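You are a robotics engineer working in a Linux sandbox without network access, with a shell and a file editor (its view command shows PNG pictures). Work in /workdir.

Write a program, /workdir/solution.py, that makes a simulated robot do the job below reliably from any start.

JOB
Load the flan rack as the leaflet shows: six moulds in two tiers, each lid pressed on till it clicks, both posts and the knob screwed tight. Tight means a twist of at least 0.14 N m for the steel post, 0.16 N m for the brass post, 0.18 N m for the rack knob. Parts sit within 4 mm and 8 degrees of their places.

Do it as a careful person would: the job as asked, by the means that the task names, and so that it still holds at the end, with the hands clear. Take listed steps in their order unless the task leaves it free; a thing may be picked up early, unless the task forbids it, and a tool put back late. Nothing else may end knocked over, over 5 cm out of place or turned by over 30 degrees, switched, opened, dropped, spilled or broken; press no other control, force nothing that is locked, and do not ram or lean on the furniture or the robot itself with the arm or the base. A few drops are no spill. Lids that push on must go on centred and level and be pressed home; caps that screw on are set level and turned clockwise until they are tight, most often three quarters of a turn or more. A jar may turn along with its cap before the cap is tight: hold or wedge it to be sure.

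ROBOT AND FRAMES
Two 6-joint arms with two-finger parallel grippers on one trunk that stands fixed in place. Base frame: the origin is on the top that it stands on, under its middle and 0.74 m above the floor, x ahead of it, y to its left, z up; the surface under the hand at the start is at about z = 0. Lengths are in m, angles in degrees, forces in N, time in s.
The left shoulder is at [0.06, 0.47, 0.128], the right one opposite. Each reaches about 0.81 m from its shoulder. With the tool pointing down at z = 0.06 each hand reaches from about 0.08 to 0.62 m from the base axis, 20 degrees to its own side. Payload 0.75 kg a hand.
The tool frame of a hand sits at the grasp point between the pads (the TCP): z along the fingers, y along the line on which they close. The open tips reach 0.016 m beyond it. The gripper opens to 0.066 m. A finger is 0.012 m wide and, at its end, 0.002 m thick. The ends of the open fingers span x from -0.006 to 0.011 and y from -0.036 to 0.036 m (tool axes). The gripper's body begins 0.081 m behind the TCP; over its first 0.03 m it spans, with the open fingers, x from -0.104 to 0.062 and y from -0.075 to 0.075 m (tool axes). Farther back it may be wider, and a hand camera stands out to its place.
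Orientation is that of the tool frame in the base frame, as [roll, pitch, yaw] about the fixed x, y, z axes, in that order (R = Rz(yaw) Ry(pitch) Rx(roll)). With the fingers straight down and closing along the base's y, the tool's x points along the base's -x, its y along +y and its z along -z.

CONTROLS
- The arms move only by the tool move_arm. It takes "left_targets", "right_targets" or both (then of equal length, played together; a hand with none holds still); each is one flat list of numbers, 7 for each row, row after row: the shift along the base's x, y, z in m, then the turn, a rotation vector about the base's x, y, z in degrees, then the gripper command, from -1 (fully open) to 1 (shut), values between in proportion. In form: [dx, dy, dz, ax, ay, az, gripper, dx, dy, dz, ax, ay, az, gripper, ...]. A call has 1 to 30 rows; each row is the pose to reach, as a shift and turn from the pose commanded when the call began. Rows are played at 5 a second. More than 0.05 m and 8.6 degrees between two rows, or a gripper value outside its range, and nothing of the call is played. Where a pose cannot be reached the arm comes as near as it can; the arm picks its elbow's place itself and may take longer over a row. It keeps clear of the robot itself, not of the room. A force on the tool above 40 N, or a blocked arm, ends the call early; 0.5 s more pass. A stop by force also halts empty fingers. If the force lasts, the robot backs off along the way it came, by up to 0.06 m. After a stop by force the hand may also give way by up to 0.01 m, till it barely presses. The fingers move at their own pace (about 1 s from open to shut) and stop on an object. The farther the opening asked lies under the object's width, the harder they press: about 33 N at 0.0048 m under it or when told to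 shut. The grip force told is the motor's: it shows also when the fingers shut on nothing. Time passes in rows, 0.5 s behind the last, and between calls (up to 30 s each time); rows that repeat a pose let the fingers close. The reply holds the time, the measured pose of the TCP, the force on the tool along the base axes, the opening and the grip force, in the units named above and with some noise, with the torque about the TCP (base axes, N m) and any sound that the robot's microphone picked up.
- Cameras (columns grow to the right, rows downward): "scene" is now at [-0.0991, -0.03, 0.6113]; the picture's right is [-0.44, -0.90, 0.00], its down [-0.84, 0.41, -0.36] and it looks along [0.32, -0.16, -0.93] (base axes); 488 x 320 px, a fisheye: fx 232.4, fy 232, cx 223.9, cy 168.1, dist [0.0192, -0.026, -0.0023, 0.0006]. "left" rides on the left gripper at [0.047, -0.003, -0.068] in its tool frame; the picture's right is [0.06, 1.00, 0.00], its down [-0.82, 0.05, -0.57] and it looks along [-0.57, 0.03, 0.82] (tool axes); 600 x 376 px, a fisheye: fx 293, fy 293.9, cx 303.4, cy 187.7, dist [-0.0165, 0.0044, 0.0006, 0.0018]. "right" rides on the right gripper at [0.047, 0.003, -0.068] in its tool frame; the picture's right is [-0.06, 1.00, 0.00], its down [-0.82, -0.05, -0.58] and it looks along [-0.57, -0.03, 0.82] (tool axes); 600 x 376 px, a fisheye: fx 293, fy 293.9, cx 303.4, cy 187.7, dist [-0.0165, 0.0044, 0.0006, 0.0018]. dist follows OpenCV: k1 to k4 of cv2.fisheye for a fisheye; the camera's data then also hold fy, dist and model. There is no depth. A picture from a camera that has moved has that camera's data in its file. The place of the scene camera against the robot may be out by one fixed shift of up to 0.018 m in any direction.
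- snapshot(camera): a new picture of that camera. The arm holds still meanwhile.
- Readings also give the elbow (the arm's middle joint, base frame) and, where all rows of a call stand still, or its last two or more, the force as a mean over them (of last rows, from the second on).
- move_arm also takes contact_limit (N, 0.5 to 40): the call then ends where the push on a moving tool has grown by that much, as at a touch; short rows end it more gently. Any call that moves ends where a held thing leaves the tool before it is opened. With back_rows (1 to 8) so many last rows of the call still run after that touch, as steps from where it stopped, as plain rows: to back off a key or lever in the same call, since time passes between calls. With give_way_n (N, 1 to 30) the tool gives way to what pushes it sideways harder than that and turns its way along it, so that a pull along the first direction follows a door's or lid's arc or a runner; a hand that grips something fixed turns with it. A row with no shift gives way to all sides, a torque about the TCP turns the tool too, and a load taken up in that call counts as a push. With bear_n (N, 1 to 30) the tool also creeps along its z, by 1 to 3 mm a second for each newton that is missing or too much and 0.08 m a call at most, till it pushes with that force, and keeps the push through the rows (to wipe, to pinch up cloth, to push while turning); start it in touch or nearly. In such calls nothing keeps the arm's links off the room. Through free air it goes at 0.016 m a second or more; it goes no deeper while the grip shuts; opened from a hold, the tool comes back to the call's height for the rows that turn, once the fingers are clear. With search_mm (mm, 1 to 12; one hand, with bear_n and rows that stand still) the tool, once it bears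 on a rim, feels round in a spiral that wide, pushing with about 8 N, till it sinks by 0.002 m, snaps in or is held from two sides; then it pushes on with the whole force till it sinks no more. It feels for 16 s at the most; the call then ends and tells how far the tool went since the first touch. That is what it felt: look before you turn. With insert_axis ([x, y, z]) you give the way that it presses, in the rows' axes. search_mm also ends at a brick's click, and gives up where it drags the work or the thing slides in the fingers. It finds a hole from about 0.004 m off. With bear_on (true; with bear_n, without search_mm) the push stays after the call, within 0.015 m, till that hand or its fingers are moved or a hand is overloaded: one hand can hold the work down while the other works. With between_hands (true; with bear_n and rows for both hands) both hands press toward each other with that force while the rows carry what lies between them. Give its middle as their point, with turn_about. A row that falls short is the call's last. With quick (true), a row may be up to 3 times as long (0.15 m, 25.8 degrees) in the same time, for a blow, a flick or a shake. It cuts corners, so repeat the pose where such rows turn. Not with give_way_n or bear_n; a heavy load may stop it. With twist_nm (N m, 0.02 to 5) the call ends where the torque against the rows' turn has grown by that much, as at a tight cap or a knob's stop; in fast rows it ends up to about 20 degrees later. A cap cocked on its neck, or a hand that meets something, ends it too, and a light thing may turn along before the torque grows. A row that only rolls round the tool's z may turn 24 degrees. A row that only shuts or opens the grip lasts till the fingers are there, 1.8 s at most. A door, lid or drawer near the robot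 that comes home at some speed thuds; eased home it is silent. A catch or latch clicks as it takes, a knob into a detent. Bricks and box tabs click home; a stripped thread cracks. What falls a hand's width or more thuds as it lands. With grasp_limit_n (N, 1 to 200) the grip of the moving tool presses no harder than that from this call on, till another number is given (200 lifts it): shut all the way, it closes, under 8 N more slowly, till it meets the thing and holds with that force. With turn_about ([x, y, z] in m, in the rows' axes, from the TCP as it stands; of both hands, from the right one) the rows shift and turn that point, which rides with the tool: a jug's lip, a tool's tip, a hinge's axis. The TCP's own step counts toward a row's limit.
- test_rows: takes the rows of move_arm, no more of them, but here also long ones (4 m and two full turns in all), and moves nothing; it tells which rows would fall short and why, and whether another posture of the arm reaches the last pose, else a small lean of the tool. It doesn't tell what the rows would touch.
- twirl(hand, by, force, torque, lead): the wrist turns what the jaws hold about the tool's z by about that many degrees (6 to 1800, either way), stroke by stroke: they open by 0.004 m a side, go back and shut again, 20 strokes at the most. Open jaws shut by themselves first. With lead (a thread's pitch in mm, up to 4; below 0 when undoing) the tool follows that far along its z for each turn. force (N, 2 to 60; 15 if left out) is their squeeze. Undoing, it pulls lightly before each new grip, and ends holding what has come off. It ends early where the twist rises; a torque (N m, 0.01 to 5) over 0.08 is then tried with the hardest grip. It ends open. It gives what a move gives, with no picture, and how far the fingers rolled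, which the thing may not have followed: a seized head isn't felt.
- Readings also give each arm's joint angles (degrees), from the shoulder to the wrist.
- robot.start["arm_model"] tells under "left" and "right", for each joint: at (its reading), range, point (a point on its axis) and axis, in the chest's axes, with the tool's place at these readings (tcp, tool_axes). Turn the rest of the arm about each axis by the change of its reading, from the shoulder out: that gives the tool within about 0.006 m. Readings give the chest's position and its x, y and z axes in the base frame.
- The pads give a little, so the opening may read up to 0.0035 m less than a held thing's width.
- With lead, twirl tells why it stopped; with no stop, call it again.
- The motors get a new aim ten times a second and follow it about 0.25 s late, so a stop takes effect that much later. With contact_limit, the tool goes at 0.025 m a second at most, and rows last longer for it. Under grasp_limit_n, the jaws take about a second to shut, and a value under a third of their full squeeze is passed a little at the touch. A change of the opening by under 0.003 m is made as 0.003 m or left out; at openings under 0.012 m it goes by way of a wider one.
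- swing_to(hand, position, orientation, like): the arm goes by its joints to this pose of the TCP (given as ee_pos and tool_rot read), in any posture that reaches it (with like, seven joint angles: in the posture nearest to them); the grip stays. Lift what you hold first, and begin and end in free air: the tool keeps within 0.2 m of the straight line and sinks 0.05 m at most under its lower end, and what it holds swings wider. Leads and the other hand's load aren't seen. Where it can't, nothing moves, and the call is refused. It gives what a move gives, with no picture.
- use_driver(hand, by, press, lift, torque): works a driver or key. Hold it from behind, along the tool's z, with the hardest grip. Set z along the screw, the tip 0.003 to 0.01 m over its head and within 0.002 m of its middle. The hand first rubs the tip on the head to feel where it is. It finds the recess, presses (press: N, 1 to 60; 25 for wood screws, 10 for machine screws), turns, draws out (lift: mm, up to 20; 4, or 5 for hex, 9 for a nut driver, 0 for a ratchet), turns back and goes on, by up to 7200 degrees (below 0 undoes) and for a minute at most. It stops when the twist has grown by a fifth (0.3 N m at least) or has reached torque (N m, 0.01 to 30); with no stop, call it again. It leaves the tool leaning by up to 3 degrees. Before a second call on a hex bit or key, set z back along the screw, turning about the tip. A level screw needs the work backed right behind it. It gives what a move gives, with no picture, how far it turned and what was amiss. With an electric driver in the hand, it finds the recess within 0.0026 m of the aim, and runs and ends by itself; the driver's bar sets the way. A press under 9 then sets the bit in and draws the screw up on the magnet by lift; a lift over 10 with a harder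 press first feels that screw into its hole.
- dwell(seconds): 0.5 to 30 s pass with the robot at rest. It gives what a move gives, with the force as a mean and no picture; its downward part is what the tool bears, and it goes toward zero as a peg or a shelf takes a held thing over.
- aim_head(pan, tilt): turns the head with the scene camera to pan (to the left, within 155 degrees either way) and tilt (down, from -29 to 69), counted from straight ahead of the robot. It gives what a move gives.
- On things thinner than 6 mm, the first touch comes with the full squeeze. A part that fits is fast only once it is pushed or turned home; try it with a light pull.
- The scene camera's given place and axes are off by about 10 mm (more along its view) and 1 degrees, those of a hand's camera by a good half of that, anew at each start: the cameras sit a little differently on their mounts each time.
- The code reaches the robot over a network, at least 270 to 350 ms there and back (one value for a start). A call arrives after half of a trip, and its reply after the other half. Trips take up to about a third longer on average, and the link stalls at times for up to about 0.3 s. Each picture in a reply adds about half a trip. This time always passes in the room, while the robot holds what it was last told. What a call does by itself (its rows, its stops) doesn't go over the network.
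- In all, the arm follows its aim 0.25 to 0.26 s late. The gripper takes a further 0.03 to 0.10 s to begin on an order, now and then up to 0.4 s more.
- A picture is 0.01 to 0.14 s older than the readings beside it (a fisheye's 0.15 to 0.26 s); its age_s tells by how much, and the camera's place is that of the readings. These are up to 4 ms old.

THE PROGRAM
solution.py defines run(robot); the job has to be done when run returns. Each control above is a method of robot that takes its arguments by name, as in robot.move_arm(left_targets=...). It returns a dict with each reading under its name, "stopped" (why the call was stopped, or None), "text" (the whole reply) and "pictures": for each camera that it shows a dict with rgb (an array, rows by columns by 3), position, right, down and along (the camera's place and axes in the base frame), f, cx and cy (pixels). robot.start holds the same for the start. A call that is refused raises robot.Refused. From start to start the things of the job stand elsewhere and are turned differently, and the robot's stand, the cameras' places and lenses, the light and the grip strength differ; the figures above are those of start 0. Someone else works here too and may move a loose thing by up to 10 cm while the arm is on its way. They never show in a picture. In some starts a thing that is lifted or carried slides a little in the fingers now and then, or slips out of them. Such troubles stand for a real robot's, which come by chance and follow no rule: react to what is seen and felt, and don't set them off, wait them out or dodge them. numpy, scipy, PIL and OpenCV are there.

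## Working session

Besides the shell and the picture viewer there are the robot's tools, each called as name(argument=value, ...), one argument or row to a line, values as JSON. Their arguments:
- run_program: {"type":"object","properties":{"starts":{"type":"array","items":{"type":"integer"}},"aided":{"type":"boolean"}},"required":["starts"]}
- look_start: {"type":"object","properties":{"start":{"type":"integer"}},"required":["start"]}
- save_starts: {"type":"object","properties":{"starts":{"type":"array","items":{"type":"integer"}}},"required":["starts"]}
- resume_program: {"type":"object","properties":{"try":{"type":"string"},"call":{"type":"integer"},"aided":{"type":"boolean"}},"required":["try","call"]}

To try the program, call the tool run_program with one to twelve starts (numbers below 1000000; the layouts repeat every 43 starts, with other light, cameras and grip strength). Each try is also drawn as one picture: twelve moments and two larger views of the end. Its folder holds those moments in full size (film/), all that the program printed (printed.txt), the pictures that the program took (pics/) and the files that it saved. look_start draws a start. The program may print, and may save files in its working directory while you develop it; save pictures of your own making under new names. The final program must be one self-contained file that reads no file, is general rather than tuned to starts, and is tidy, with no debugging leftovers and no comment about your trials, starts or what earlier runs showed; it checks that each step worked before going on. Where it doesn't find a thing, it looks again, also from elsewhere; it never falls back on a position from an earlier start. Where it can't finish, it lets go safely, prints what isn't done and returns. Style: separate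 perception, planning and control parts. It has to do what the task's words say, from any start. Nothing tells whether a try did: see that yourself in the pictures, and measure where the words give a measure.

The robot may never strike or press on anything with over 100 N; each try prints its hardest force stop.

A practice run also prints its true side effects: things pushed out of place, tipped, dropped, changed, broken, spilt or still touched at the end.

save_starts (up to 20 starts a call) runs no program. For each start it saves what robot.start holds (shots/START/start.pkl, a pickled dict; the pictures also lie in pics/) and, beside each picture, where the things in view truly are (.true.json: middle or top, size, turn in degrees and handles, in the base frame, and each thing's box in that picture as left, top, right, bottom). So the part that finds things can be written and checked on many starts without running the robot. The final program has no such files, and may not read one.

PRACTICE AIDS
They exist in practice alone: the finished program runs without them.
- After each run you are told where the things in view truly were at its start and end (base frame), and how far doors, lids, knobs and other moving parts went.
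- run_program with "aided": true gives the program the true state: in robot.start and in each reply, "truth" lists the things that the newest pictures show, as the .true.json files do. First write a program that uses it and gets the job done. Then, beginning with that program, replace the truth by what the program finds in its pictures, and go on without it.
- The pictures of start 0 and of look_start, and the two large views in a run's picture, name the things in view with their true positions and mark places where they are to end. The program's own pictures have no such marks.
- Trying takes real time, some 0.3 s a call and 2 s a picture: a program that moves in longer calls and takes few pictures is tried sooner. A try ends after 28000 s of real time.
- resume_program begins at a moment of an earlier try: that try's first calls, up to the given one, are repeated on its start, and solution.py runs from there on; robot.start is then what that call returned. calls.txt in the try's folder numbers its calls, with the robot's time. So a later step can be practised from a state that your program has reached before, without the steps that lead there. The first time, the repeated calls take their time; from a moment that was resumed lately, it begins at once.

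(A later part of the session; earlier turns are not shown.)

```bash
cd /workdir; cat src/g_job.py
```

```text
# ======================================================================================
# The job
# ======================================================================================
TIER = [MOULD] * 3 + [LID] * 3
LEAFLET = TIER + [STEEL, SHELF, BRASS] + TIER + [COVER, KNOB]
ATTEMPTS = 6
SURE = 0.35
TWIST_MARGIN = 0.035


class Job:
    """Knows where the rack and the loose parts are, and works through the leaflet."""

    def __init__(self, robot):
        self.arms = [Arm(robot, 'left'), Arm(robot, 'right')]
        self.rack = self.ground = self.slack = None
        self.loose, self.doubts, self.fixed, self.surveys = [], [], TRUNK, 0

    # ---------------------------------------------------------------- getting about
    def obstacles(self, without=None):
        things = self.loose + (self.rack.parts if self.rack else [])
        held = [arm.held for arm in self.arms]
        return np.vstack([self.fixed, part_obstacles(t for t in things if t is not without and t not in held)])

    def park(self, arm):
        goal = park_pose(arm.kin)
        if np.linalg.norm(step_between(arm.tool, goal)[:3]) > 30 * MM:
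            arm.follow(route(arm.kin, arm.tool, goal, arm.points(), self.obstacles()))

    def travel(self, arm, goal, avoiding=()):
        for other in self.arms:
            if other is not arm:
                self.park(other)
        arm.follow(route(arm.kin, arm.tool, goal, arm.points(), np.vstack([self.obstacles(), *avoiding])))

    # ---------------------------------------------------------------- finding things
    def overview(self):
        pictures = []
        for arm in self.arms:
            arm.aim_fingers(FULL_GAP)
            for tool in overview_poses(arm.kin, self.surveys):
                self.travel(arm, tool)
                pictures.append(arm.look())
        self.surveys += 1
        return pictures

    def pinned(self, pictures):
        return [arm.pin(picture) for arm in self.arms for picture in pictures if picture.camera == arm.side]

    def circle_plate(self, arm, kind, place):
        """Sightings of a plate from several sides."""
        sightings = []
        for tool in calibration_poses(arm.kin, place):
            if arm.kin.stretch(tool) < arm.kin.longest:
                self.travel(arm, tool)
                picture = arm.look()
                fit = sight_plate(picture, kind, place)
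                if fit.support > 0.5:
                    sightings.append((picture.joints, inverse(fit.pose) @ picture.pose))
        if len(sightings) < 4:
            raise Trouble('the %s does not show well enough' % kind.name)
        return sightings

    def prepare(self):
        """Calibrate the arms, one on the base and one on the shelf, and take stock of the table."""
        pictures = self.overview()
        for arm in self.arms:
            own = [picture for picture in pictures if picture.camera == arm.side]
            arm.mount = finger_mount(own, arm.kin, arm.offsets)
        places = find_plates(self.pinned(pictures))
        arms = sorted(self.arms, key=lambda arm: flat_distance(arm.kin.shoulder, places[0])
                      - flat_distance(arm.kin.shoulder, places[1]))
        plates = [Thing(kind, upright(place)) for kind, place in zip((BASE, SHELF), places)]
        sightings = [self.circle_plate(arm, plate.kind, plate.position) for arm, plate in zip(arms, plates)]
        mounts = [arm.mount for arm in arms]
        for _ in range(2):
            ground = Ground(self.pinned(pictures), plates)
            for arm, plate, seen, mount in zip(arms, plates, sightings, mounts):
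                arm.offsets, arm.mount, plate.pose = solve_calibration(
                    arm.kin, mount, seen, ground.level(plate.position, PLATE_RADIUS))
        base = plates[0]
        second = best_sighting([picture for picture in self.pinned(pictures) if picture.camera == arms[1].side],
                               base.position, partial(sight_plate, kind=BASE, near=base.position))
        if second.support < 0.5:
            raise Trouble('the %s hand does not see the base' % arms[1].side)
        turns = shoulder_errors([arm.kin.shoulder for arm in arms], [base.pose, second.pose])
        for arm, turn in zip(arms, turns):
            arm.offsets[0] += turn * arm.kin.swing
        base.pose = upright(arms[0].kin.shoulder, turns[0]) @ pose(-arms[0].kin.shoulder) @ base.pose
        self.rack = Rack(base)
        self.note_stock(self.pinned(pictures))

    def astray(self):
        """The parts that lie on the rack, but not in their places."""
        return [thing for thing in self.loose if self.rack.bears(thing)]

    def note_stock(self, pictures):
        self.ground, found = take_stock(pictures, self.rack.parts + self.astray())
        self.loose, self.fixed = self.astray() + found, ground_obstacles(self.ground)

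    def survey(self):
        """Look over the whole table again."""
        pictures = self.overview()
        fit = best_sighting(pictures, self.rack.base.position,
                            partial(search_rack, rack=self.rack, blockers=solids_of(self.astray())))
        if not self.astray():
            if fit.support < SURE:
                raise Trouble('the rack is not in view')
            self.rack.move_to(fit.pose)
        self.note_stock(pictures)

    def others(self, thing):
        return solids_of(other for other in self.loose + self.rack.parts if other is not thing)

    def refind(self, arm, thing, within):
        """Update the place of a loose thing from a new picture."""
        picture, guess = arm.look(), thing.pose
        place = likeliest_place(picture, thing.kind, thing.position, within) if within else None
        if place is not None:
            guess = upright(place, yaw_of(guess))
        fit = sight(picture, thing.kind, guess, self.others(thing), (8 if self.rack.bears(thing) else 0.4) * DEG)
        if fit.support < SURE:
            self.loose.remove(thing)
            raise Trouble('the %s is not where it was seen' % thing.kind.name)
        thing.pose = upright(fit.pose[:3, 3], yaw_of(fit.pose))

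    def see_rack(self, picture, blockers=()):
        """The base's pose as this picture shows it."""
        fit = sight_rack(picture, self.rack, [*blockers, *solids_of(
            thing for thing in self.loose if all(thing is not arm.held for arm in self.arms))])
        if fit.support < SURE:
            raise Trouble('the rack is not where it was seen')
        return fit.pose

    def see_hold(self, arm, picture):
        """Note how the held thing sits in the fingers now; tells whether that shows."""
        fit = sight_held(picture, arm.held.kind, arm.tool, arm.hold)
        if not arm.grips(arm.held.kind):
            raise Trouble('the %s has left the hand' % arm.held.kind.name)
        if fit.support > SURE:
            arm.hold = inverse(arm.tool) @ fit.pose
        return fit.support > SURE

    def preview(self, move, seat):
        """Look at the seat with the empty hand, turned as it will be when it brings the part."""
        arm, kind = move.arm, move.thing.kind
        arm.aim_fingers(FULL_GAP)
        tool = raised(turned(self.rack.base.pose @ seat, move.turn) @ move.grasp, kind.entry)
        self.hover(arm, tool, lift_needed(tool[None], hand_points(FULL_GAP), self.obstacles(), 4 * MM)[0])
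        picture = arm.look()
        self.rack.move_to(self.see_rack(picture))
        if kind is LID:
            mould = self.rack.open_mould()
            fit = locate(picture, MOULD.edges, mould.pose, sigmas(2 * MM, 0.3 * MM, 0.1 * DEG), self.others(mould),
                         (8, 4, 3, 2, 2))
            if fit.support < SURE:
                raise Trouble('the mould that is to get its lid does not show')
            mould.pose = fit.pose

    # ---------------------------------------------------------------- choosing
    def best_move(self, things, target, into_seat):
        return cheapest(plan_move(arm, thing, target, self.obstacles(thing), into_seat)
                        for thing in things for arm in self.arms)

    def choose(self, kind, target):
        """The next move for a part of this kind: to its seat, or to a spot on the table.

        A part that is astray goes home first; one that the wrong hand reaches goes to a spot for the other.
        """
        for thing in self.astray():
            move = self.best_move([thing], thing.home, False)
            if move is None:
                raise Trouble('neither hand can take the %s off the rack' % thing.kind.name)
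            return move, thing.home
        things = [thing for thing in self.loose if thing.kind is kind]
        things = [thing for thing in things if thing.staged] or things
        if not things:
            raise Trouble('no %s is in view' % kind.name)
        direct = self.best_move(things, target, True)
        if direct and (things[0].staged or tilt_of(-direct.grasp) < 9 * DEG):
            return direct, None
        spots = free_spots(self.ground, self.loose + self.rack.parts, kind, [arm.kin.shoulder for arm in self.arms])
        second = self.best_move([Thing(kind, upright(spot)) for spot in spots], target, True)
        first = second and self.best_move(things, second.thing.pose, False)
        if first and (not direct or first.cost + second.cost + STAGING_COST < direct.cost):
            return first, second.thing.pose
        if not direct:
            raise Trouble('neither hand can bring the %s to its place' % kind.name)
        return direct, None

    # ---------------------------------------------------------------- taking and putting
    def grasp(self, arm, thing, grasp):
        """From over the thing, bring the fingers round it and shut them."""
        kind, tool = thing.kind, thing.pose @ grasp
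        arm.move(raised(tool, kind.clear - 5 * MM), 10 * MM)
        arm.settle(raised(tool, kind.clear - 5 * MM))
        arm.move(tool, 10 * MM)
        arm.settle(tool, 1.2 * MM, 2)
        if np.linalg.norm(step_between(arm.tool, tool)[:3]) > 5 * MM:
            raise Trouble('the fingers do not get round the %s' % kind.name)
        arm.hold = inverse(arm.tool) @ thing.pose
        arm.hold[1, 3] -= apply(arm.hold, kind.tips * UP)[1]
        arm.shut(kind.squeeze)
        if not arm.grips(kind):
            raise Trouble('the fingers have not got the %s' % kind.name)

    def take(self, move, target, into_seat):
        """Look at the thing from near by and pick it up; gives the move as it then stands."""
        arm, thing, kind = move.arm, move.thing, move.thing.kind
        arm.aim_fingers(FULL_GAP)
        anywhere_near = part_obstacles([thing]) + [0, 0, 0.1, 0, 0]
        self.travel(arm, viewpoint(arm.kin, thing, thing.pose @ move.grasp, self.obstacles()), [anywhere_near])
        self.refind(arm, thing, 30 * MM)
        move = plan_move(arm, thing, target, self.obstacles(thing), into_seat)
        if move is None:
            raise Trouble('the %s is out of reach' % kind.name)
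        arm.aim_fingers(kind.opening)
        self.travel(arm, raised(thing.pose @ move.grasp, kind.clear))
        self.refind(arm, thing, 0)
        self.grasp(arm, thing, move.grasp)
        arm.held, thing.home = thing, thing.pose if into_seat else turned(target, move.turn)
        arm.move(raised(arm.tool, 28 * MM if self.rack.bears(thing) else 22 * MM), 10 * MM)
        return move

    def hover(self, arm, tool, height):
        """Go over a pose of the tool, by some way more than the height if the arm reaches there."""
        poses = [raised(tool, height + extra) for extra in (HOVER, 10 * MM, 6 * MM)]
        self.travel(arm, next((p for p in poses if arm.kin.stretch(p) < arm.kin.longest - MM), poses[-1]))

    def release(self, arm, thing):
        """Open the fingers and raise them straight up till they are clear of the thing."""
        arm.open(thing.kind.opening)
        rise = thing.position[2] + thing.kind.height + 8 * MM - apply(arm.tool, TIP)[2]
        if rise > 0:
            arm.move(raised(arm.tool, rise), 10 * MM)

    def lay_down(self, arm):
        """Put the held thing on the table, at its home."""
        thing = arm.held
        self.hover(arm, thing.home @ inverse(arm.hold), 8 * MM)
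        self.see_hold(arm, arm.look())
        tool = thing.home @ inverse(arm.hold)
        arm.move(raised(tool, 5 * MM), 6 * MM)
        arm.move(raised(tool, -3 * MM), 2 * MM, touching=True)
        thing.pose = thing.home
        self.release(arm, thing)

    def lower(self, arm, kind, tool):
        """Lower the part in the fingers into its seat, feeling for the way in if it catches."""
        def height():
            return step_between(tool, arm.tool)[2]

        arm.move(raised(tool, kind.rest - 2 * MM), 2.5 * MM, touching=True)
        caught = max((kind.rest + kind.entry) / 2, kind.entry - 6 * MM)
        if kind is LID or kind.period or height() > caught:
            arm.press(14 if kind is LID else 6, 8)
        if height() > caught and not arm.clicked():
            arm.press(8, 3, search_mm=4)
        if not -6 * MM < height() < min(caught + 1.5 * MM, kind.rest + 6 * MM):
            raise Trouble('the %s does not go into its seat' % kind.name)

    def insert(self, arm, seat):
        """Bring the held part over its seat, line it up by a last look, and lower it."""
        thing, kind = arm.held, arm.held.kind
        self.hover(arm, self.rack.base.pose @ seat @ inverse(arm.hold), kind.entry)
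        picture = arm.look()
        if not self.see_hold(arm, picture):
            raise Trouble('the %s does not sit right in the hand' % kind.name)
        if not kind.period:
            base = self.see_rack(picture, Thing(kind, arm.tool @ arm.hold).solids())
            if kind is not LID:
                self.rack.move_to(base)
            elif flat_distance(base[:3, 3], self.rack.base.position) > 5 * MM:
                raise Trouble('the rack has moved')
        tool = self.rack.base.pose @ seat @ inverse(arm.hold)
        arm.move(raised(tool, kind.entry + 4 * MM), 6 * MM)
        arm.settle(raised(tool, kind.entry + 4 * MM), 0.6 * MM)
        arm.sounds.clear()
        self.lower(arm, kind, tool)
        thing.pose = self.rack.base.pose @ seat

    def press_home(self, arm):
        """Let go of the lid, so that it lies level, and press beside its knob till it clicks."""
        arm.open(LID.width + 6 * MM)
        for force in (15, 21, 27, 31):
            if not arm.clicked():
                arm.press(force, 8)
        if not arm.clicked():
            raise Trouble('the lid does not click')

    def sits_right(self, arm, thing, seat):
        """Look at a part that has been put in its seat, note where it is, and tell whether that will do."""
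        kind = thing.kind
        arm.aim_fingers(FULL_GAP)
        self.travel(arm, viewpoint(arm.kin, thing, arm.tool, self.obstacles()))
        picture = arm.look()
        if not kind.period:
            self.rack.move_to(self.see_rack(picture))
        place = self.rack.base.pose @ seat
        fit = sight(picture, kind, place, self.others(thing), (0.4 if kind is MOULD else 3) * DEG)
        if fit.support < SURE:
            raise Trouble('the %s does not show in its place' % kind.name)
        off = inverse(place) @ fit.pose
        thing.pose = upright(fit.pose[:3, 3], yaw_of(fit.pose))
        return (np.hypot(*off[:2, 3]) < (6 if kind.period else 3) * MM and abs(off[2, 3]) < 4 * MM
                and tilt_of(off) < 5 * DEG and abs(yaw_of(off)) < 2.5 * DEG)

    def reseat(self, move, seat):
        """Take a part that sits askew, lift it a little and set it down in its place."""
        arm, thing, kind = move.arm, move.thing, move.thing.kind
        lift = (4 if kind.period else 11) * MM
        arm.aim_fingers(kind.opening)
        self.travel(arm, raised(thing.pose @ move.grasp, kind.clear))
        self.grasp(arm, thing, move.grasp)
        arm.move(raised(arm.tool, lift), 5 * MM)
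        tool = self.rack.base.pose @ seat @ inverse(arm.hold)
        arm.move(raised(tool, lift), 5 * MM)
        arm.settle(raised(tool, lift))
        self.lower(arm, kind, tool)
        self.release(arm, thing)

    def inspect(self, move, seat):
        """Make sure that the part sits in its seat, setting it right if need be."""
        thing = move.thing
        for _ in range(2):
            if self.sits_right(move.arm, thing, seat):
                break
            self.reseat(move, seat)
        else:
            if not self.sits_right(move.arm, thing, seat):
                raise Trouble('the %s does not sit in its place' % thing.kind.name)
        place = self.rack.base.pose @ seat
        thing.pose = turned(place, yaw_of(inverse(place) @ thing.pose))

    def add(self, kind):
        """Put the next part on the rack, or bring it a stage nearer."""
        seat = self.rack.seat(kind)
        move, spot = self.choose(kind, self.rack.base.pose @ seat)
        arm, thing = move.arm, move.thing
        if spot is not None:
            if thing.staged and not self.rack.bears(thing):
                raise Trouble('the %s cannot be brought on from where it was put' % kind.name)
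            thing.staged = not self.rack.bears(thing)
            self.take(move, spot, False)
            return self.lay_down(arm)
        self.preview(move, seat)
        seat = self.rack.seat(kind) if kind is LID else seat
        move = self.take(move, self.rack.base.pose @ seat, True)
        seat = turned(seat, move.turn)
        self.insert(arm, seat)
        if kind.twist:
            self.start_thread(arm, thing)
            self.slack = arm
        elif kind is LID:
            self.press_home(arm)
            self.release(arm, thing)
            try:
                self.inspect(move, seat)
            except Trouble as trouble:
                self.doubts.append('a lid has clicked, but %s' % trouble)
                self.clear_hands()
                thing.pose = self.rack.base.pose @ seat
        else:
            self.release(arm, thing)
            self.inspect(move, seat)
        self.loose.remove(thing)
        self.rack.parts.append(thing)

    # ---------------------------------------------------------------- screwing
    def start_thread(self, arm, thing):
        """Turn the part about its own axis, however it sits in the fingers, so that its thread takes."""
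        start, arm.held = inverse(thing.pose) @ arm.tool, None
        turns = np.arange(6 * DEG, min(arm.roll_left(1), 150 * DEG), 6 * DEG)
        arm.follow([turned(thing.pose, -turn) @ start for turn in turns], touching=True)

    def regrip(self, arm, thing, height, squeeze):
        """Let go, roll back and take the thing again on the wrist's axis; gives its height over its seat."""
        kind = thing.kind
        arm.open(kind.width + 10 * MM)
        arm.move(raised(thing.pose, height) @ grasp_of(kind, tool_yaw(arm.tool) - yaw_of(thing.pose), 0), 5 * MM)
        for share in (1 / 3, 1 / 2, 1):
            arm.roll(-share * arm.roll_left(-1))
            arm.idle_twists.append(-arm.twist)
        fit = sight(arm.look(), kind, raised(thing.pose, height), tilt=1.5 * DEG)
        if fit.support < SURE:
            raise Trouble('the %s is not on its stud' % kind.name)
        middle = apply(fit.pose, kind.tips * UP)
        grasp = upright(middle - kind.tips * UP) @ grasp_of(kind, tool_yaw(arm.tool), 0)
        arm.settle(grasp, 0.6 * MM)
        arm.shut(squeeze)
        if not arm.grips(kind):
            raise Trouble('the fingers have not got the %s' % kind.name)
        return fit.pose[2, 3] - thing.position[2]

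    def tighten(self):
        """Screw the last part down, stroke by stroke, till it bears its twist."""
        arm, thing = self.slack, self.rack.parts[-1]
        kind, height, squeeze = thing.kind, thing.kind.rest, thing.kind.squeeze
        if not arm.grips(kind):
            arm.aim_fingers(kind.opening)
            grasp = upright(thing.position) @ grasp_of(kind, arm.kin.azimuth(thing.position), 0)
            self.travel(arm, raised(grasp, kind.clear + height))
        for _ in range(12):
            height = self.regrip(arm, thing, height, squeeze)
            twist = arm.wind(max(part.twist for part in LEAFLET) + TWIST_MARGIN)
            if twist > kind.twist + TWIST_MARGIN:
                self.release(arm, thing)
                self.slack = None
                return
            if twist > 0:
                squeeze *= 1.25
        raise Trouble('the %s does not come tight' % kind.name)

    # ---------------------------------------------------------------- the whole
    def clear_hands(self):
        """Put down what is held and bring the hands up."""
        for arm in self.arms:
            if arm.held and arm.grips(arm.held.kind):
                self.rise(arm)
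                self.lay_down(arm)
            if arm.grip > 0.99:
                arm.open(min(arm.gap + 14 * MM, FULL_GAP))
            self.rise(arm)

    def rise(self, arm):
        if not arm.aim_known:
            arm.relax()
        lift = lift_needed(arm.tool[None], arm.points(), self.obstacles(), 15 * MM)[0]
        if lift > 0:
            arm.move(raised(arm.tool, lift), 10 * MM)

    def undone(self):
        placed = len(self.rack.parts) - 1 if self.rack else 0
        tighten = ['tighten the ' + self.rack.parts[-1].kind.name] if self.slack else []
        return tighten + ['put on a ' + kind.name for kind in LEAFLET[placed:]]

    def step(self):
        if self.rack is None:
            self.prepare()
        elif self.slack:
            self.tighten()
        else:
            self.add(LEAFLET[len(self.rack.parts) - 1])

    def work(self):
        """Go step by step. After any trouble, clear the hands and look over the table before trying again."""
        failures, in_order = 0, True
        for arm in self.arms:
            arm.relax()
        while self.undone() and failures < ATTEMPTS:
            before = len(self.undone())
            try:
                if not in_order:
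                    self.clear_hands()
                    if self.rack:
                        self.survey()
                self.step()
                failures, in_order = failures if len(self.undone()) == before else 0, True
            except Trouble as trouble:
                print('Trouble: %s.' % trouble)
                failures, in_order = failures + 1, False
        try:
            self.clear_hands()
            for arm in self.arms:
                self.park(arm)
        except Trouble as trouble:
            print('Trouble: %s.' % trouble)


def run(robot):
    job = Job(robot)
    job.work()
    for doubt in job.doubts:
        print('Not sure: %s.' % doubt)
    print('Not done: %s.' % ', '.join(job.undone()) if job.undone() else 'The rack is loaded.')
```

```bash
cd /workdir; cat src/d_search.py
```

```text
# ======================================================================================
# Perception: locating a part whose place is roughly known
# ======================================================================================
def edge_contrast(picture, edges, frames):
    """For each of many trial frames, how much of an edge shows at each model point (0 to 1)."""
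    local = inverse(picture.pose) @ frames
    at = picture.pixels(edges.points @ local[:, :3, :3].transpose(0, 2, 1) + local[:, None, :3, 3])
    middle = local[len(local) // 2]
    along, outward = (picture.pixels(apply(middle, edges.points + 1e-4 * way))
                      - picture.pixels(apply(middle, edges.points)) for way in (edges.along, edges.outward))
    normal = along[:, ::-1] * [1, -1] / (np.linalg.norm(along, axis=1)[:, None] + 1e-12)
    normal *= np.where((outward * normal).sum(1) < 0, -1.5, 1.5)[:, None]
    image = picture.softened(edges.channel)
    outside, inside = picture.sample(image, at + normal), picture.sample(image, at - normal)
    slope = (outside - inside) / 3
    if edges.channel == 'colour':
        slope = np.linalg.norm(slope, axis=-1) / ((outside + inside).mean(-1) / 2 + 10)
    slope = slope * edges.sign if edges.sign else np.abs(slope)
    return np.tanh(np.maximum(slope, 0) / (2 * edges.strength)) * picture.shows(at)


def frame_scores(picture, model, frames, blockers=()):
    """How well the model's edges show in each of the trial frames, which lie near the middle one."""
    middle, eye = frames[len(frames) // 2], picture.pose[:3, 3]
    scores = np.zeros(len(frames))
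    for edges in model(apply(inverse(middle), eye)):
        edges = only(edges, ~behind(eye, apply(middle, edges.points), blockers))
        if len(edges.points):
            scores += edge_contrast(picture, edges, frames).sum(1)
    return scores


def best_frame(picture, model, frames, blockers=()):
    return frames[frame_scores(picture, model, frames, blockers).argmax()]


def shifted_frames(frame, *ranges):
    """The frame at every point of a grid of shifts along the base's axes."""
    shifts = np.stack(np.meshgrid(*ranges, indexing='ij'), -1).reshape(-1, 3)
    frames = np.tile(frame, (len(shifts), 1, 1))
    frames[:, :3, 3] += shifts
    return frames


def locate(picture, model, guess, sigma, blockers=(), reaches=(4, 3, 2, 2)):
    eye = picture.pose[:3, 3]
    return fit_edges(picture, model, guess, sigma, reaches, lambda points: behind(eye, points, blockers))


def with_pattern(picture, kind, frame, sigma, blockers=(), reaches=(4, 3, 2, 2)):
    """Locate a plate whose middle is known, turning it so that its rings and holes lie on those in the picture."""
    guesses = []
    for middle in span(kind.period / 2, 15 * DEG)[1:]:
        frames = np.array([turned(frame, middle + yaw) for yaw in span(7.5 * DEG, 0.75 * DEG)])
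        scores = frame_scores(picture, kind.edges, frames, blockers)
        guesses.append((scores.max() - scores.mean(), frames[scores.argmax()]))
    guesses.sort(key=lambda guess: -guess[0])
    fit = max((locate(picture, kind.edges, guess, sigma, blockers, reaches) for _, guess in guesses[:2]),
              key=lambda fit: fit.support)
    turn = yaw_of(inverse(frame) @ fit.pose)
    return fit._replace(pose=turned(fit.pose, wrap(turn, kind.period) - turn))


def sight(picture, kind, guess, blockers=(), tilt=0.4 * DEG):
    """Locate a part that stands within a few millimetres of the guess."""
    flat = span(6 * MM, MM)
    guess = best_frame(picture, kind.edges, shifted_frames(guess, flat, flat, span(4.5 * MM, 1.5 * MM)), blockers)
    if kind.period:
        return with_pattern(picture, kind, guess, sigmas(3 * MM, 2 * MM, tilt, 3 * DEG), blockers)
    return locate(picture, kind.edges, guess, sigmas(3 * MM, 2 * MM, tilt), blockers)


def slipped_holds(hold, tips):
    """The hold slid along the pads by every small amount, and tipped between them by each of these angles."""
    slips = np.array(list(product(span(10 * MM, MM), span(12 * MM, MM), tips)))
    pads = TIP - [0, 0, 6 * MM]
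    changes = np.tile(np.eye(4), (len(slips), 1, 1))
    changes[:, :3, :3] = Rotation.from_rotvec(slips[:, 2:] * [0, 1, 0]).as_matrix()
    changes[:, :3, 3] = pads - changes[:, :3, :3] @ pads + slips[:, [0, 0, 1]] * [1, 0, 1]
    return changes @ hold


def sight_held(picture, kind, tool, hold):
    """Locate a part in the fingers. That it has slid, tipped or turned is believed only if it shows clearly."""
    def refined(guess, reaches):
        return locate(picture, kind.held_edges, guess, sigmas(2 * MM, 2 * MM, 2 * DEG), reaches=reaches)

    fit = refined(tool @ hold, (6, 4, 3, 2, 2))
    guesses = [best_frame(picture, kind.held_edges, tool @ slipped_holds(hold, middle + span(3 * DEG, 1.5 * DEG)))
               for middle in span(15 * DEG, 7.5 * DEG)]
    slipped = max((refined(guess, (4, 3, 2, 2)) for guess in guesses), key=lambda fit: fit.support)
    if slipped.support > fit.support + (0.12 if fit.support > 0.5 else 0):
        fit = slipped
    return with_pattern(picture, kind, fit.pose, sigmas(MM, MM, 0.5 * DEG, 3 * DEG)) if kind.period else fit


def sight_rack(picture, rack, blockers=(), guess=None):
    """Locate the base by all that shows of the rack."""
    guess, flat = rack.level_pose() if guess is None else guess, span(9.6 * MM, 1.2 * MM)
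    guess = best_frame(picture, rack.edges, shifted_frames(guess, flat, flat, [0]), blockers)
    return locate(picture, rack.edges, guess, sigmas(4 * MM, 3 * MM, 0.5 * DEG, 3 * DEG), blockers, (8, 4, 3, 2, 2))


def search_rack(picture, rack, blockers):
    """Locate the base of a rack that may have been pushed aside and turned."""
    fit = sight_rack(picture, rack, blockers)
    if fit.support > 0.6:
        return fit
    flat = span(0.11, 3 * MM)
    guess = best_frame(picture, rack.edges, shifted_frames(rack.level_pose(), flat, flat, [0]))
    guess = best_frame(picture, rack.edges, np.array([turned(guess, yaw) for yaw in span(58 * DEG, 2 * DEG)]))
    return max(fit, sight_rack(picture, rack, blockers, guess), key=lambda fit: fit.support)


# ======================================================================================
# Perception: searching the table
# ======================================================================================
class Grid:
    """Places on the table, rows along x and columns along y."""

    STEP = 2 * MM

    def __init__(self, low, high):
        xs, ys = (np.arange(a, b, self.STEP) for a, b in zip(low[:2], high))
        self.points = np.stack(np.meshgrid(xs, ys, [0.0], indexing='ij'), -1)[:, :, 0]
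        self.shape = self.points.shape[:2]

    def distances(self, centre):
        return np.hypot(self.points[..., 0] - centre[0], self.points[..., 1] - centre[1])

    def view(self, picture, channel, height):
        """The picture redrawn on the level plane at this height, and where it shows that plane."""
        pixels, eye = picture.project(self.points + height * UP), picture.pose[:3, 3]
        steep = self.distances(eye) < 1.7 * (eye[2] - height)
        return picture.sample(picture.channel(channel), pixels), picture.shows(pixels) & steep


TABLE = Grid((-0.1, -0.7), (0.72, 0.7))

# From above, each part shows discs (heights, radii in mm) that differ from what lies around them.
Look = namedtuple('Look', 'channel contrast heights inside outside')
LOOKS = {
    RINGED: Look('yellow', -0.15, [5], 80, 100),
    BASE: Look('yellow', -0.15, [14], 80, 100),
    SHELF: Look('yellow', -0.15, [2], 80, 100),
    COVER: Look('warm', -0.6, [2], 80, 100),
    MOULD: Look('yellow', 0.3, [41], 20, 32),
    LID: Look('red', 0.6, [5], 24, 36),
    KNOB: Look('shade', -0.6, [22], 8, 26),
    STEEL: Look('yellow', -0.12, [69], 4, 16),
    BRASS: Look('yellow', 0.25, [12, 32, 52], 3, 17),
}


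def likeness(pictures, kind, grid, level=TRAY_FLOOR / 2):
    """For each place, how much it looks as if such a part stood there (up to 1)."""
    look = LOOKS[kind]
    total, weight = np.zeros((2,) + grid.shape, np.float32)
    pad = int(look.outside * MM / grid.STEP) + 2

    def shifted(image, radius, angle):
        row, column = pad + np.round(radius * MM / grid.STEP * heading(angle)[:2]).astype(int)
        return image[row:row + grid.shape[0], column:column + grid.shape[1]]

    for picture, height in product(pictures, look.heights):
        values, seen = grid.view(picture, look.channel, level + height * MM)
        values, seen = (np.pad(image, pad) for image in (cv2.GaussianBlur(values, (0, 0), 1.1) / look.contrast, seen))
        for angle in np.arange(8) * np.pi / 8:
            places = [(radius, angle + half) for half in (0, np.pi) for radius in (look.inside, look.outside)]
            a, beside_a, b, beside_b = (shifted(values, *place) for place in places)
            shown = np.all([shifted(seen, *place) for place in places], axis=0)
            total += shown * np.tanh(np.minimum(a - beside_a, b - beside_b))
            weight += shown
    return total / (weight + 2 * len(look.heights))


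def peaks(score, grid, spacing, count, least):
    """The best places on a score map, at least spacing apart."""
    score, found = score.copy(), []
    while len(found) < count and score.max() > least:
        found.append(grid.points[np.unravel_index(score.argmax(), grid.shape)])
        score[grid.distances(found[-1]) < spacing] = least
    return found


def likeliest_place(picture, kind, near, within):
    """The place near the given one that looks most like such a part, or None."""
    half = within + LOOKS[kind].outside * MM
    grid = Grid(near - half, near + half)
    places = peaks(likeness([picture], kind, grid, near[2]) * (grid.distances(near) < within), grid, 0, 1, 0.15)
    return places[0] + near[2] * UP if places else None


def sight_plate(picture, kind, near, yaw=0.0):
    """Locate a plate from a rough place, with a camera whose tilt may be off."""
    def rim(eye):
        return kind.edges(eye)[:1]

    place = likeliest_place(picture, kind, near, 0.07)
    guess = upright(near if place is None else place, yaw)
    guess = best_frame(picture, rim, shifted_frames(guess, *[span(12 * MM, 2 * MM)] * 3))
    guess = locate(picture, rim, guess, sigmas(10 * MM, 10 * MM, 4 * DEG), reaches=(8, 6, 4, 3)).pose
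    return with_pattern(picture, kind, guess, sigmas(10 * MM, 10 * MM, 4 * DEG, 4 * DEG), reaches=(6, 4, 3, 2, 2))


def best_sighting(pictures, place, sighting):
    """The best fit that sighting(picture) gives in those pictures that show most around the place."""
    around = place + 70 * MM * heading(np.arange(24) * 15 * DEG)
    pictures = sorted(pictures, key=lambda picture: flat_distance(picture.pose[:3, 3], place)
                      - picture.shows(picture.project(around)).mean())
    return max(map(sighting, pictures[:3]), key=lambda fit: fit.support * fit.matches)


def find_plates(pictures):
    """Rough places of the base and the shelf: the two ringed plates, the base nearer the middle."""
    fits, around = [], 50 * MM * heading(np.arange(12) * 30 * DEG)
    for picture in pictures:
        for place in peaks(likeness([picture], RINGED, TABLE), TABLE, 0.15, 3, 0.35):
            is_blue = np.median(picture.sample(picture.channel('warm'), picture.project(place + around))) < -0.15
            if not is_blue:
                fits.append(sight_plate(picture, RINGED, place + TRAY_FLOOR * UP))
    places = []
    for fit in sorted(fits, key=lambda fit: -fit.support):
        if fit.support > 0.5 and all(flat_distance(fit.pose[:3, 3], place) > 0.15 for place in places):
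            places.append(fit.pose[:3, 3] * [1, 1, 0])
    if len(places) < 2:
        raise Trouble('the base and the shelf are not both in view')
    return sorted(places[:2], key=lambda place: abs(place[1]))


def hide_things(pictures, things):
    around = heading(np.arange(24) * 15 * DEG)
    for picture, (frame, radius, low, high) in product(pictures, solids_of(things)):
        rims = np.vstack([(radius + 3 * MM) * around + height * UP for height in (low, high)])
        hull = cv2.convexHull(picture.project(apply(frame, rims)).round().astype(np.int32))
        cv2.fillConvexPoly(picture.hidden, hull, 1)


def depth_in(mask):
    return cv2.distanceTransform(mask.astype(np.uint8), cv2.DIST_L2, 5) * Grid.STEP


def grown(mask, distance):
    """The mask widened by this distance; narrowed if it is negative."""
    return depth_in(~mask) <= distance if distance > 0 else depth_in(mask) > -distance


class Ground:
    """What covers the table: bare wood, trays, or something foreign that has to be kept clear of."""

    def __init__(self, pictures, things):
        seen_by, floor_by, tray_by = np.zeros((3,) + TABLE.shape)
        for camera in {picture.camera for picture in pictures}:
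            views = [(*TABLE.view(picture, 'yellow', 3 * MM), TABLE.view(picture, 'red', 3 * MM)[0])
                     for picture in pictures if picture.camera == camera]
            colours = np.vstack([np.c_[yellow[seen], red[seen]] for yellow, seen, red in views])
            wood = np.median(colours[(colours[:, 0] > 0.38) & (colours[:, 1] > 0.14)], axis=0)
            for yellow, seen, red in views:
                floor = seen & (cv2.blur(yellow, (3, 3)) > wood[0] - 0.2)
                seen_by += seen
                floor_by += floor
                tray_by += floor & (cv2.blur(red, (3, 3)) < wood[1] - 0.17)
        floor = floor_by > 0.4 * seen_by
        tray = floor & (tray_by > 0.5 * floor_by)
        covered = [TABLE.distances(thing.position) < thing.kind.radius + 10 * MM for thing in things]
        labels = cv2.connectedComponents(grown(np.any([floor] + covered, axis=0), -6 * MM).astype(np.uint8))[1]
        self.table = grown(grown(labels == 1 + np.bincount(labels.ravel())[1:].argmax(), 31 * MM), -25 * MM)
        self.tray = grown(grown(tray, -4 * MM), 4 * MM) & self.table
        self.wood = floor & self.table & ~tray
        self.foreign = grown(grown((seen_by > 0) & ~self.table, -10 * MM), 10 * MM)

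    def level(self, place, radius):
        """The height of what a part stands on, judged by what lies around it."""
        around = np.abs(TABLE.distances(place) - radius - 15 * MM) < 5 * MM
        return TRAY_FLOOR if self.tray[around].sum() > self.wood[around].sum() else 0.0


def take_stock(pictures, known):
    """Find the ground and the loose parts, other than those that are known."""
    hide_things(pictures, known)
    free = TABLE.distances((0, 0)) > TRUNK_RADIUS + 20 * MM
    found, ground = [], None
    for kind, count in STOCK.items():
        if kind.twist and ground is None:
            ground = Ground(pictures, known + found)
            free &= grown(ground.table, -8 * MM)
        count -= sum(thing.kind is kind for thing in known)
        places = peaks(likeness(pictures, kind, TABLE) * free, TABLE, 1.8 * kind.radius, count, 0.35) if count else []
        things = [Thing(kind, upright(place + TRAY_FLOOR / 2 * UP)) for place in places]
        for thing in things if kind.period else ():
            fit = best_sighting(pictures, thing.position, partial(sight_plate, kind=kind, near=thing.position))
            thing.pose = turned(thing.pose, yaw_of(fit.pose))
        hide_things(pictures, things)
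        found += things
    for thing in found:
        thing.pose[2, 3] = ground.level(thing.position, thing.kind.radius)
    return ground, found


# ======================================================================================
# Perception: the errors in the arms' readings
# ======================================================================================
def solve_calibration(kin, mount, sightings, height):
    """Joint offsets and camera mount that make several sightings of one plate agree.

    A sighting is the joints' readings and the camera's pose in the plate's frame. Also gives
    the plate's pose.
    """
    first = kin.forward(sightings[0][0]) @ mount @ inverse(sightings[0][1])
    plate = upright([*first[:2, 3], height], yaw_of(first))
    aligned = []
    for q, camera in sightings:
        turn = yaw_of(kin.forward(q) @ mount @ inverse(camera)) - yaw_of(plate)
        aligned.append((q, upright((0, 0, 0), turn - wrap(turn, BASE.period)) @ camera))
    noise = sigmas(0.3 * MM, 0.3 * MM, 0.1 * DEG, 0.1 * DEG)
    prior = np.r_[np.array([0.6, 0.6, 0.6, 2, 2, 2]) * DEG, [0.2 * MM] * 3, np.array([0.15, 0.4, 0.15]) * DEG,
                  sigmas(30 * MM, MM, 1e-5, 1)]

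    def misses(scaled):
        x = scaled * prior
        return np.concatenate([step_between(kin.forward(q + x[:6]) @ nudged(mount, x[6:12]),
                                            nudged(plate, x[12:]) @ camera) / noise
                               for q, camera in aligned] + [scaled])

    result = least_squares(misses, np.zeros(18))
    if np.sqrt(np.mean(result.fun ** 2)) > 2.5:
        raise Trouble('the views of a plate do not agree')
    x = result.x * prior
    return x[:6], nudged(mount, x[6:12]), nudged(plate, x[12:])


def shoulder_errors(shoulders, sightings):
    """The turn of each arm about its shoulder that brings their sightings of the base together."""
    slopes = np.array([[*np.cross(UP, seen[:3, 3] - shoulder)[:2], 1] for shoulder, seen in zip(shoulders, sightings)])
    miss = np.r_[(sightings[1] - sightings[0])[:2, 3], wrap(yaw_of(sightings[1]) - yaw_of(sightings[0]), BASE.period)]
    noise = np.array([2 * MM, 2 * MM, 0.6 * DEG])
    system = np.vstack([slopes.T * [1, -1] / noise[:, None], np.eye(2) / (1.5 * DEG)])
    return np.linalg.lstsq(system, np.r_[miss / noise, 0, 0], rcond=None)[0]
```

```bash
cd /workdir; cat src/e_plan.py; cat my/build.sh; cat my/harness.py 2>/dev/null || ls my
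```

```text
# ======================================================================================
# Planning
# ======================================================================================
# Obstacles are upright cylinders, one to a row: x, y, radius, top, and how much they count.
# A Move is the way in which one arm takes a thing to a target: grasp is the tool's pose in the
# thing's frame, and turn is by how much the thing ends turned against the target's frame.
Move = namedtuple('Move', 'cost arm thing grasp turn')
COMFORT = 13 * MM
HOVER = 14 * MM
STAGING_COST = 45
TRUNK = np.array([[0, 0, TRUNK_RADIUS + 5 * MM, 1.0, 1]])


def part_obstacles(things):
    return np.array([[*frame[:2, 3], radius, frame[2, 3] + top, 1]
                     for frame, radius, _, top in solids_of(things)]).reshape(-1, 5)


def ground_obstacles(ground):
    """Foreign things are of unknown height: they are taken to rise steeply from their outline."""
    depth, places = depth_in(ground.foreign)[::8, ::8], TABLE.points[::8, ::8]
    keep = (depth > 6 * MM) & (depth < 0.16) & (flat_distance(places.T, (0, 0)).T > TRUNK_RADIUS + 40 * MM)
    rows = np.ones(keep.sum())
    return np.vstack([TRUNK, np.c_[places[keep][:, :2], 9 * MM * rows, np.maximum(1.75 * depth[keep], 0.11), 0.1 * rows]])


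def hand_points(gap):
    """Points on the underside of the fingers, the gripper's body, its outrigger and its camera."""
    points = []
    for side in (1, -1):
        front, back, outer_back, outer_front = finger_corners(gap, side, np.arange(0, 97, 8) * MM)
        points += [front, back, *np.linspace(outer_back, outer_front, 4)]
    for first, last, half, z in ((-40, 40, 75, -81), (-110, -50, 35, -95), (34, 64, 17, -62)):
        xs, ys = np.linspace(first, last, (last - first) // 14 + 2), np.linspace(-half, half, half // 7 + 2)
        points.append(np.array(list(product(xs, ys, [z]))) * MM)
    return np.vstack(points)


def load_points(kind, hold):
    return apply(hold, np.vstack([radius * heading(np.arange(0, 2 * np.pi, 12 * MM / max(radius, 15 * MM))) + low * UP
                                  for radius, low, _ in kind.solids]))


def spacings(tools, points, obstacles, margin):
    """For each pose, point and nearby obstacle: how far beside and how far above it the point is."""
    at = (points @ tools[:, :3, :3].transpose(0, 2, 1) + tools[:, None, :3, 3]).astype(np.float32)
    away = np.linalg.norm(tools[:, None, :2, 3] - obstacles[:, :2], axis=2).min(0) - obstacles[:, 2]
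    near = obstacles[(away < 0.16) & (obstacles[:, 3] + margin > at[..., 2].min())].astype(np.float32)
    beside = np.hypot(at[..., 0, None] - near[:, 0], at[..., 1, None] - near[:, 1]) - near[:, 2]
    return beside, at[..., 2, None] - near[:, 3], near[:, 4]


def lift_needed(tools, points, obstacles, margin):
    beside, above, _ = spacings(tools, points, obstacles, margin + 5 * MM)
    return np.where(beside < margin, margin + 5 * MM - above, 0).max((1, 2), initial=0)


def pose_costs(kin, tools, points, obstacles, rise):
    """How awkward it is to work at each pose: crowded, stretched or twisted; infinite if out of reach."""
    spare = kin.longest - np.maximum(kin.stretch(tools), kin.stretch(pose(rise * UP) @ tools))
    rolls = np.abs([kin.roll(tool) for tool in tools])
    wrists = (tools @ kin.wrist)[:, :2] - kin.shoulder[:2]
    nearest = np.clip(-wrists @ kin.shoulder[:2] / (wrists ** 2).sum(1), 0, 1)[:, None] * wrists + kin.shoulder[:2]
    usable = (spare > 2 * MM) & (rolls < 150 * DEG) & (np.linalg.norm(nearest, axis=1) > TRUNK_RADIUS + 50 * MM)
    costs = np.where(usable, 0.1 * (np.maximum(22 * MM - spare, 0) / MM) ** 2 + (rolls / (30 * DEG)) ** 2, np.inf)
    if usable.any():
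        beside, above, weights = spacings(tools[usable], points, obstacles, COMFORT)
        costs[usable] += (np.maximum(COMFORT - np.maximum(beside, above).min(1), 0) / MM) ** 2 @ weights
    return costs


def grasp_of(kind, yaw, lean):
    """The tool's pose in the part's frame. What is to be screwed is taken on the wrist's axis."""
    rotation, tip = tool_rotation(yaw, lean), TIP * [not kind.twist, 1, 1]
    return pose((kind.tips + 6 * MM * abs(np.sin(lean))) * UP - rotation @ tip, rotation)


def plan_move(arm, thing, target, obstacles, into_seat):
    """The least awkward way for this arm to take the thing to the target; None if there is none."""
    kind, yaws = thing.kind, np.arange(36) * 10 * DEG
    points, alike = hand_points(kind.opening), max(round(kind.period / (10 * DEG)), 1)
    rise = max(kind.clear, kind.entry + 6 * MM if into_seat else 0)
    most = 0 if into_seat and kind.twist else kind.lean
    best = None
    for lean in sorted(span(most, 4 * DEG), key=abs):
        extra = abs(lean) / DEG * (3 if lean > 0 else 4)
        if lean < -16.1 * DEG or (best and extra >= best.cost):
            continue
        grasps = np.array([grasp_of(kind, yaw, lean) for yaw in yaws])
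        take, put = (pose_costs(arm.kin, frame @ grasps, points, obstacles, height).reshape(-1, alike)
                     for frame, height in ((thing.pose, kind.clear + 15 * MM), (target, rise)))
        costs = take.min(0) + put.min(0) + extra
        k = costs.argmin()
        if costs[k] < (best.cost if best else np.inf):
            taken, laid = take[:, k].argmin() * alike + k, put[:, k].argmin() * alike + k
            best = Move(costs[k], arm, thing, grasps[taken], yaws[laid] - yaws[taken])
    return best


def cheapest(moves):
    return min(filter(None, moves), key=lambda move: move.cost, default=None)


def free_spots(ground, things, kind, shoulders, count=6):
    """Roomy places on the bare table, as near to all these shoulders as may be."""
    room = depth_in(ground.wood) + 20 * MM
    for x, y, radius, top, _ in np.vstack([TRUNK, part_obstacles(things)]):
        room = np.minimum(room, TABLE.distances((x, y)) - radius - min(top, 0.15) / 4)
    farthest = np.max([TABLE.distances(shoulder) for shoulder in shoulders], axis=0)
    usable = (depth_in(ground.wood) > kind.radius + 8 * MM) & (room > kind.radius + 5 * MM)
    return peaks(usable * (1 + np.minimum(room, 0.075) - np.maximum(farthest - 0.53, 0)), TABLE, 30 * MM, count, 0)


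def viewpoint(kin, thing, tool, obstacles):
    """A pose from which the camera sees the thing well, turned like the given one if it can be."""
    kind, azimuth = thing.kind, kin.azimuth(thing.position)
    ahead = TIP + [-0.25 * kind.radius, 0, max(35 * MM, 1.25 * kind.radius)]
    for rotation in [tool[:3, :3]] + [tool_rotation(azimuth, lean * DEG) for lean in range(0, 50, 8)]:
        view = pose(thing.position + kind.height * UP - rotation @ ahead, rotation)
        view = raised(view, lift_needed(view[None], hand_points(FULL_GAP), obstacles, 6 * MM)[0])
        if kin.stretch(view) < kin.longest - 3 * MM and abs(kin.roll(view)) < 160 * DEG:
            return view
    raise Trouble('there is no place from which to see the %s' % kind.name)


def between(kin, start, end, pace, bulge=0.0, split=1):
    """Poses one row apart from start to end, easing off at the end; split divides each row.

    The hand turns the way round that the wrist allows; bulge bends the way to the left.
    """
    turn = kin.roll(end) - kin.roll(start) + wrap(kin.azimuth(end @ kin.wrist) - kin.azimuth(start @ kin.wrist))
    shift = end[:3, 3] - start[:3, 3]
    rest = rotvec(rot(-turn * UP) @ end[:3, :3] @ start[:3, :3].T)
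    side = np.cross(UP, shift) / (np.hypot(*shift[:2]) + 1e-9)
    count = int(np.ceil(max(np.hypot(np.linalg.norm(shift), np.pi * bulge) / pace,
                            np.hypot(turn / 6.5, np.linalg.norm(rest) / 5) / DEG, 1e-3)))
    parts = np.r_[np.arange(count), [count - 0.4, count - 0.1] if count > 1 else [], count] / count
    parts = np.interp(np.arange((len(parts) - 1) * split + 1) / split, np.arange(len(parts)), parts)
    return np.array([pose(start[:3, 3] + part * shift + bulge * np.sin(np.pi * part) * side,
                          rot(part * turn * UP) @ rot(part * rest) @ start[:3, :3]) for part in parts])


def route(kin, start, goal, points, obstacles, pace=28 * MM):
    """Poses that lead up, over or round the obstacles as low as may be, and down to the goal."""
    bulges = (0, 0.05, -0.05, 0.1, -0.1, 0.15, -0.15) if flat_distance(start[:3, 3], goal[:3, 3]) > 0.06 else (0,)
    for margin in (15 * MM, 9 * MM, 4 * MM, MM):
        best, best_cost = None, np.inf
        for bulge in bulges:
            if 2 * abs(bulge) > best_cost:
                break
            fine = between(kin, start, goal, pace, bulge, split=3)
            lifts = lift_needed(fine, points, obstacles, margin)
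            tools, rows = fine[::3], np.arange(len(fine[::3]))
            needs = tools[:, 2, 3] + maximum_filter1d(lifts, 5)[::3]
            heights = (needs - pace * np.abs(rows[:, None] - rows)).max(1)
            heights = np.minimum(np.maximum.accumulate(heights), np.maximum.accumulate(heights[::-1])[::-1])
            cost = 2 * abs(bulge) + 4 * (heights.max() - tools[:, 2, 3].max())
            tools[:, 2, 3] = heights
            if cost < best_cost and kin.stretch(tools).max() < kin.longest:
                best, best_cost = tools, cost
        if best is not None:
            return [*between(kin, start, best[0], pace)[1:], *best[1:], *between(kin, best[-1], goal, pace)[1:]]
    raise Trouble('there is no way past the things on the table')


def overview_poses(kin, variant):
    """Poses from which a hand's camera sees its half of the table; each variant has others."""
    side = np.sign(kin.shoulder[1])
    shift, yaw = [((0, 0), 0), ((0.02, -0.03), -20), ((-0.01, 0.03), 20)][variant % 3]
    return [pose([x + shift[0], side * (y + shift[1]), 0.25], tool_rotation(side * yaw * DEG, lean * DEG))
            for x, y, lean in ((0.11, 0.31, -12), (0.21, 0.33, 0), (0.33, 0.33, 0), (0.42, 0.32, 8),
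                               (0.37, 0.14, 12), (0.27, 0.13, 0), (0.17, 0.15, -8))]


def calibration_poses(kin, place):
    rotations = [tool_rotation(kin.azimuth(place) + yaw * DEG, lean * DEG)
                 for yaw, lean in ((0, 8), (70, 0), (0, -10), (-70, 0), (0, 20))]
    return [pose(place + BASE_TOP * UP - rotation @ [-25 * MM, 0, 0.13], rotation) for rotation in rotations]


def park_pose(kin):
    return pose([0.22, 0.37 * np.sign(kin.shoulder[1]), 0.24], tool_rotation(0))
# usage: build.sh [RUN CALL | final]
cd /workdir; cat src/[a-g]_*.py > my/core.py
if [ "$1" = final ]; then cp my/core.py solution.py
else ( cat my/core.py; if [ -n "$1" ]; then echo "RESUME = ('$1', $2)"; else echo "RESUME = None"; fi; cat dev/harness.py ) > solution.py; fi
python -c "import ast;ast.parse(open('solution.py').read())"; python -m pyflakes my/core.py 2>/dev/null
a.png
aims.py
b.png
b1.py
b2.py
b3.py
b4.py
b5.py
b6.py
b7.py
b8.py
b9.py
basefit.py
bench.py
build.sh
cal.py
core.py
core_old.py
dims.py
dims2.py
draw.py
dry.py
err.py
errfit.py
fing.py
fits.py
fr.py
j.py
lids.py
mk.sh
mont.png
mont.py
mounts.pkl
mounts.py
mv.py
poses.pkl
pr.py
s0.png
s1.png
sc.py
show.py
src_010
src_old
stiff.py
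stock.pkl
stock.py
stock2.py
sub.py
survey.pkl
sv.py
t.sh
t1.py
t2.py
t3.py
t4.py
t5.py
t6.py
t7.py
t8.py
tr.py
tw.py
v.py
yaws.py
z.py
```

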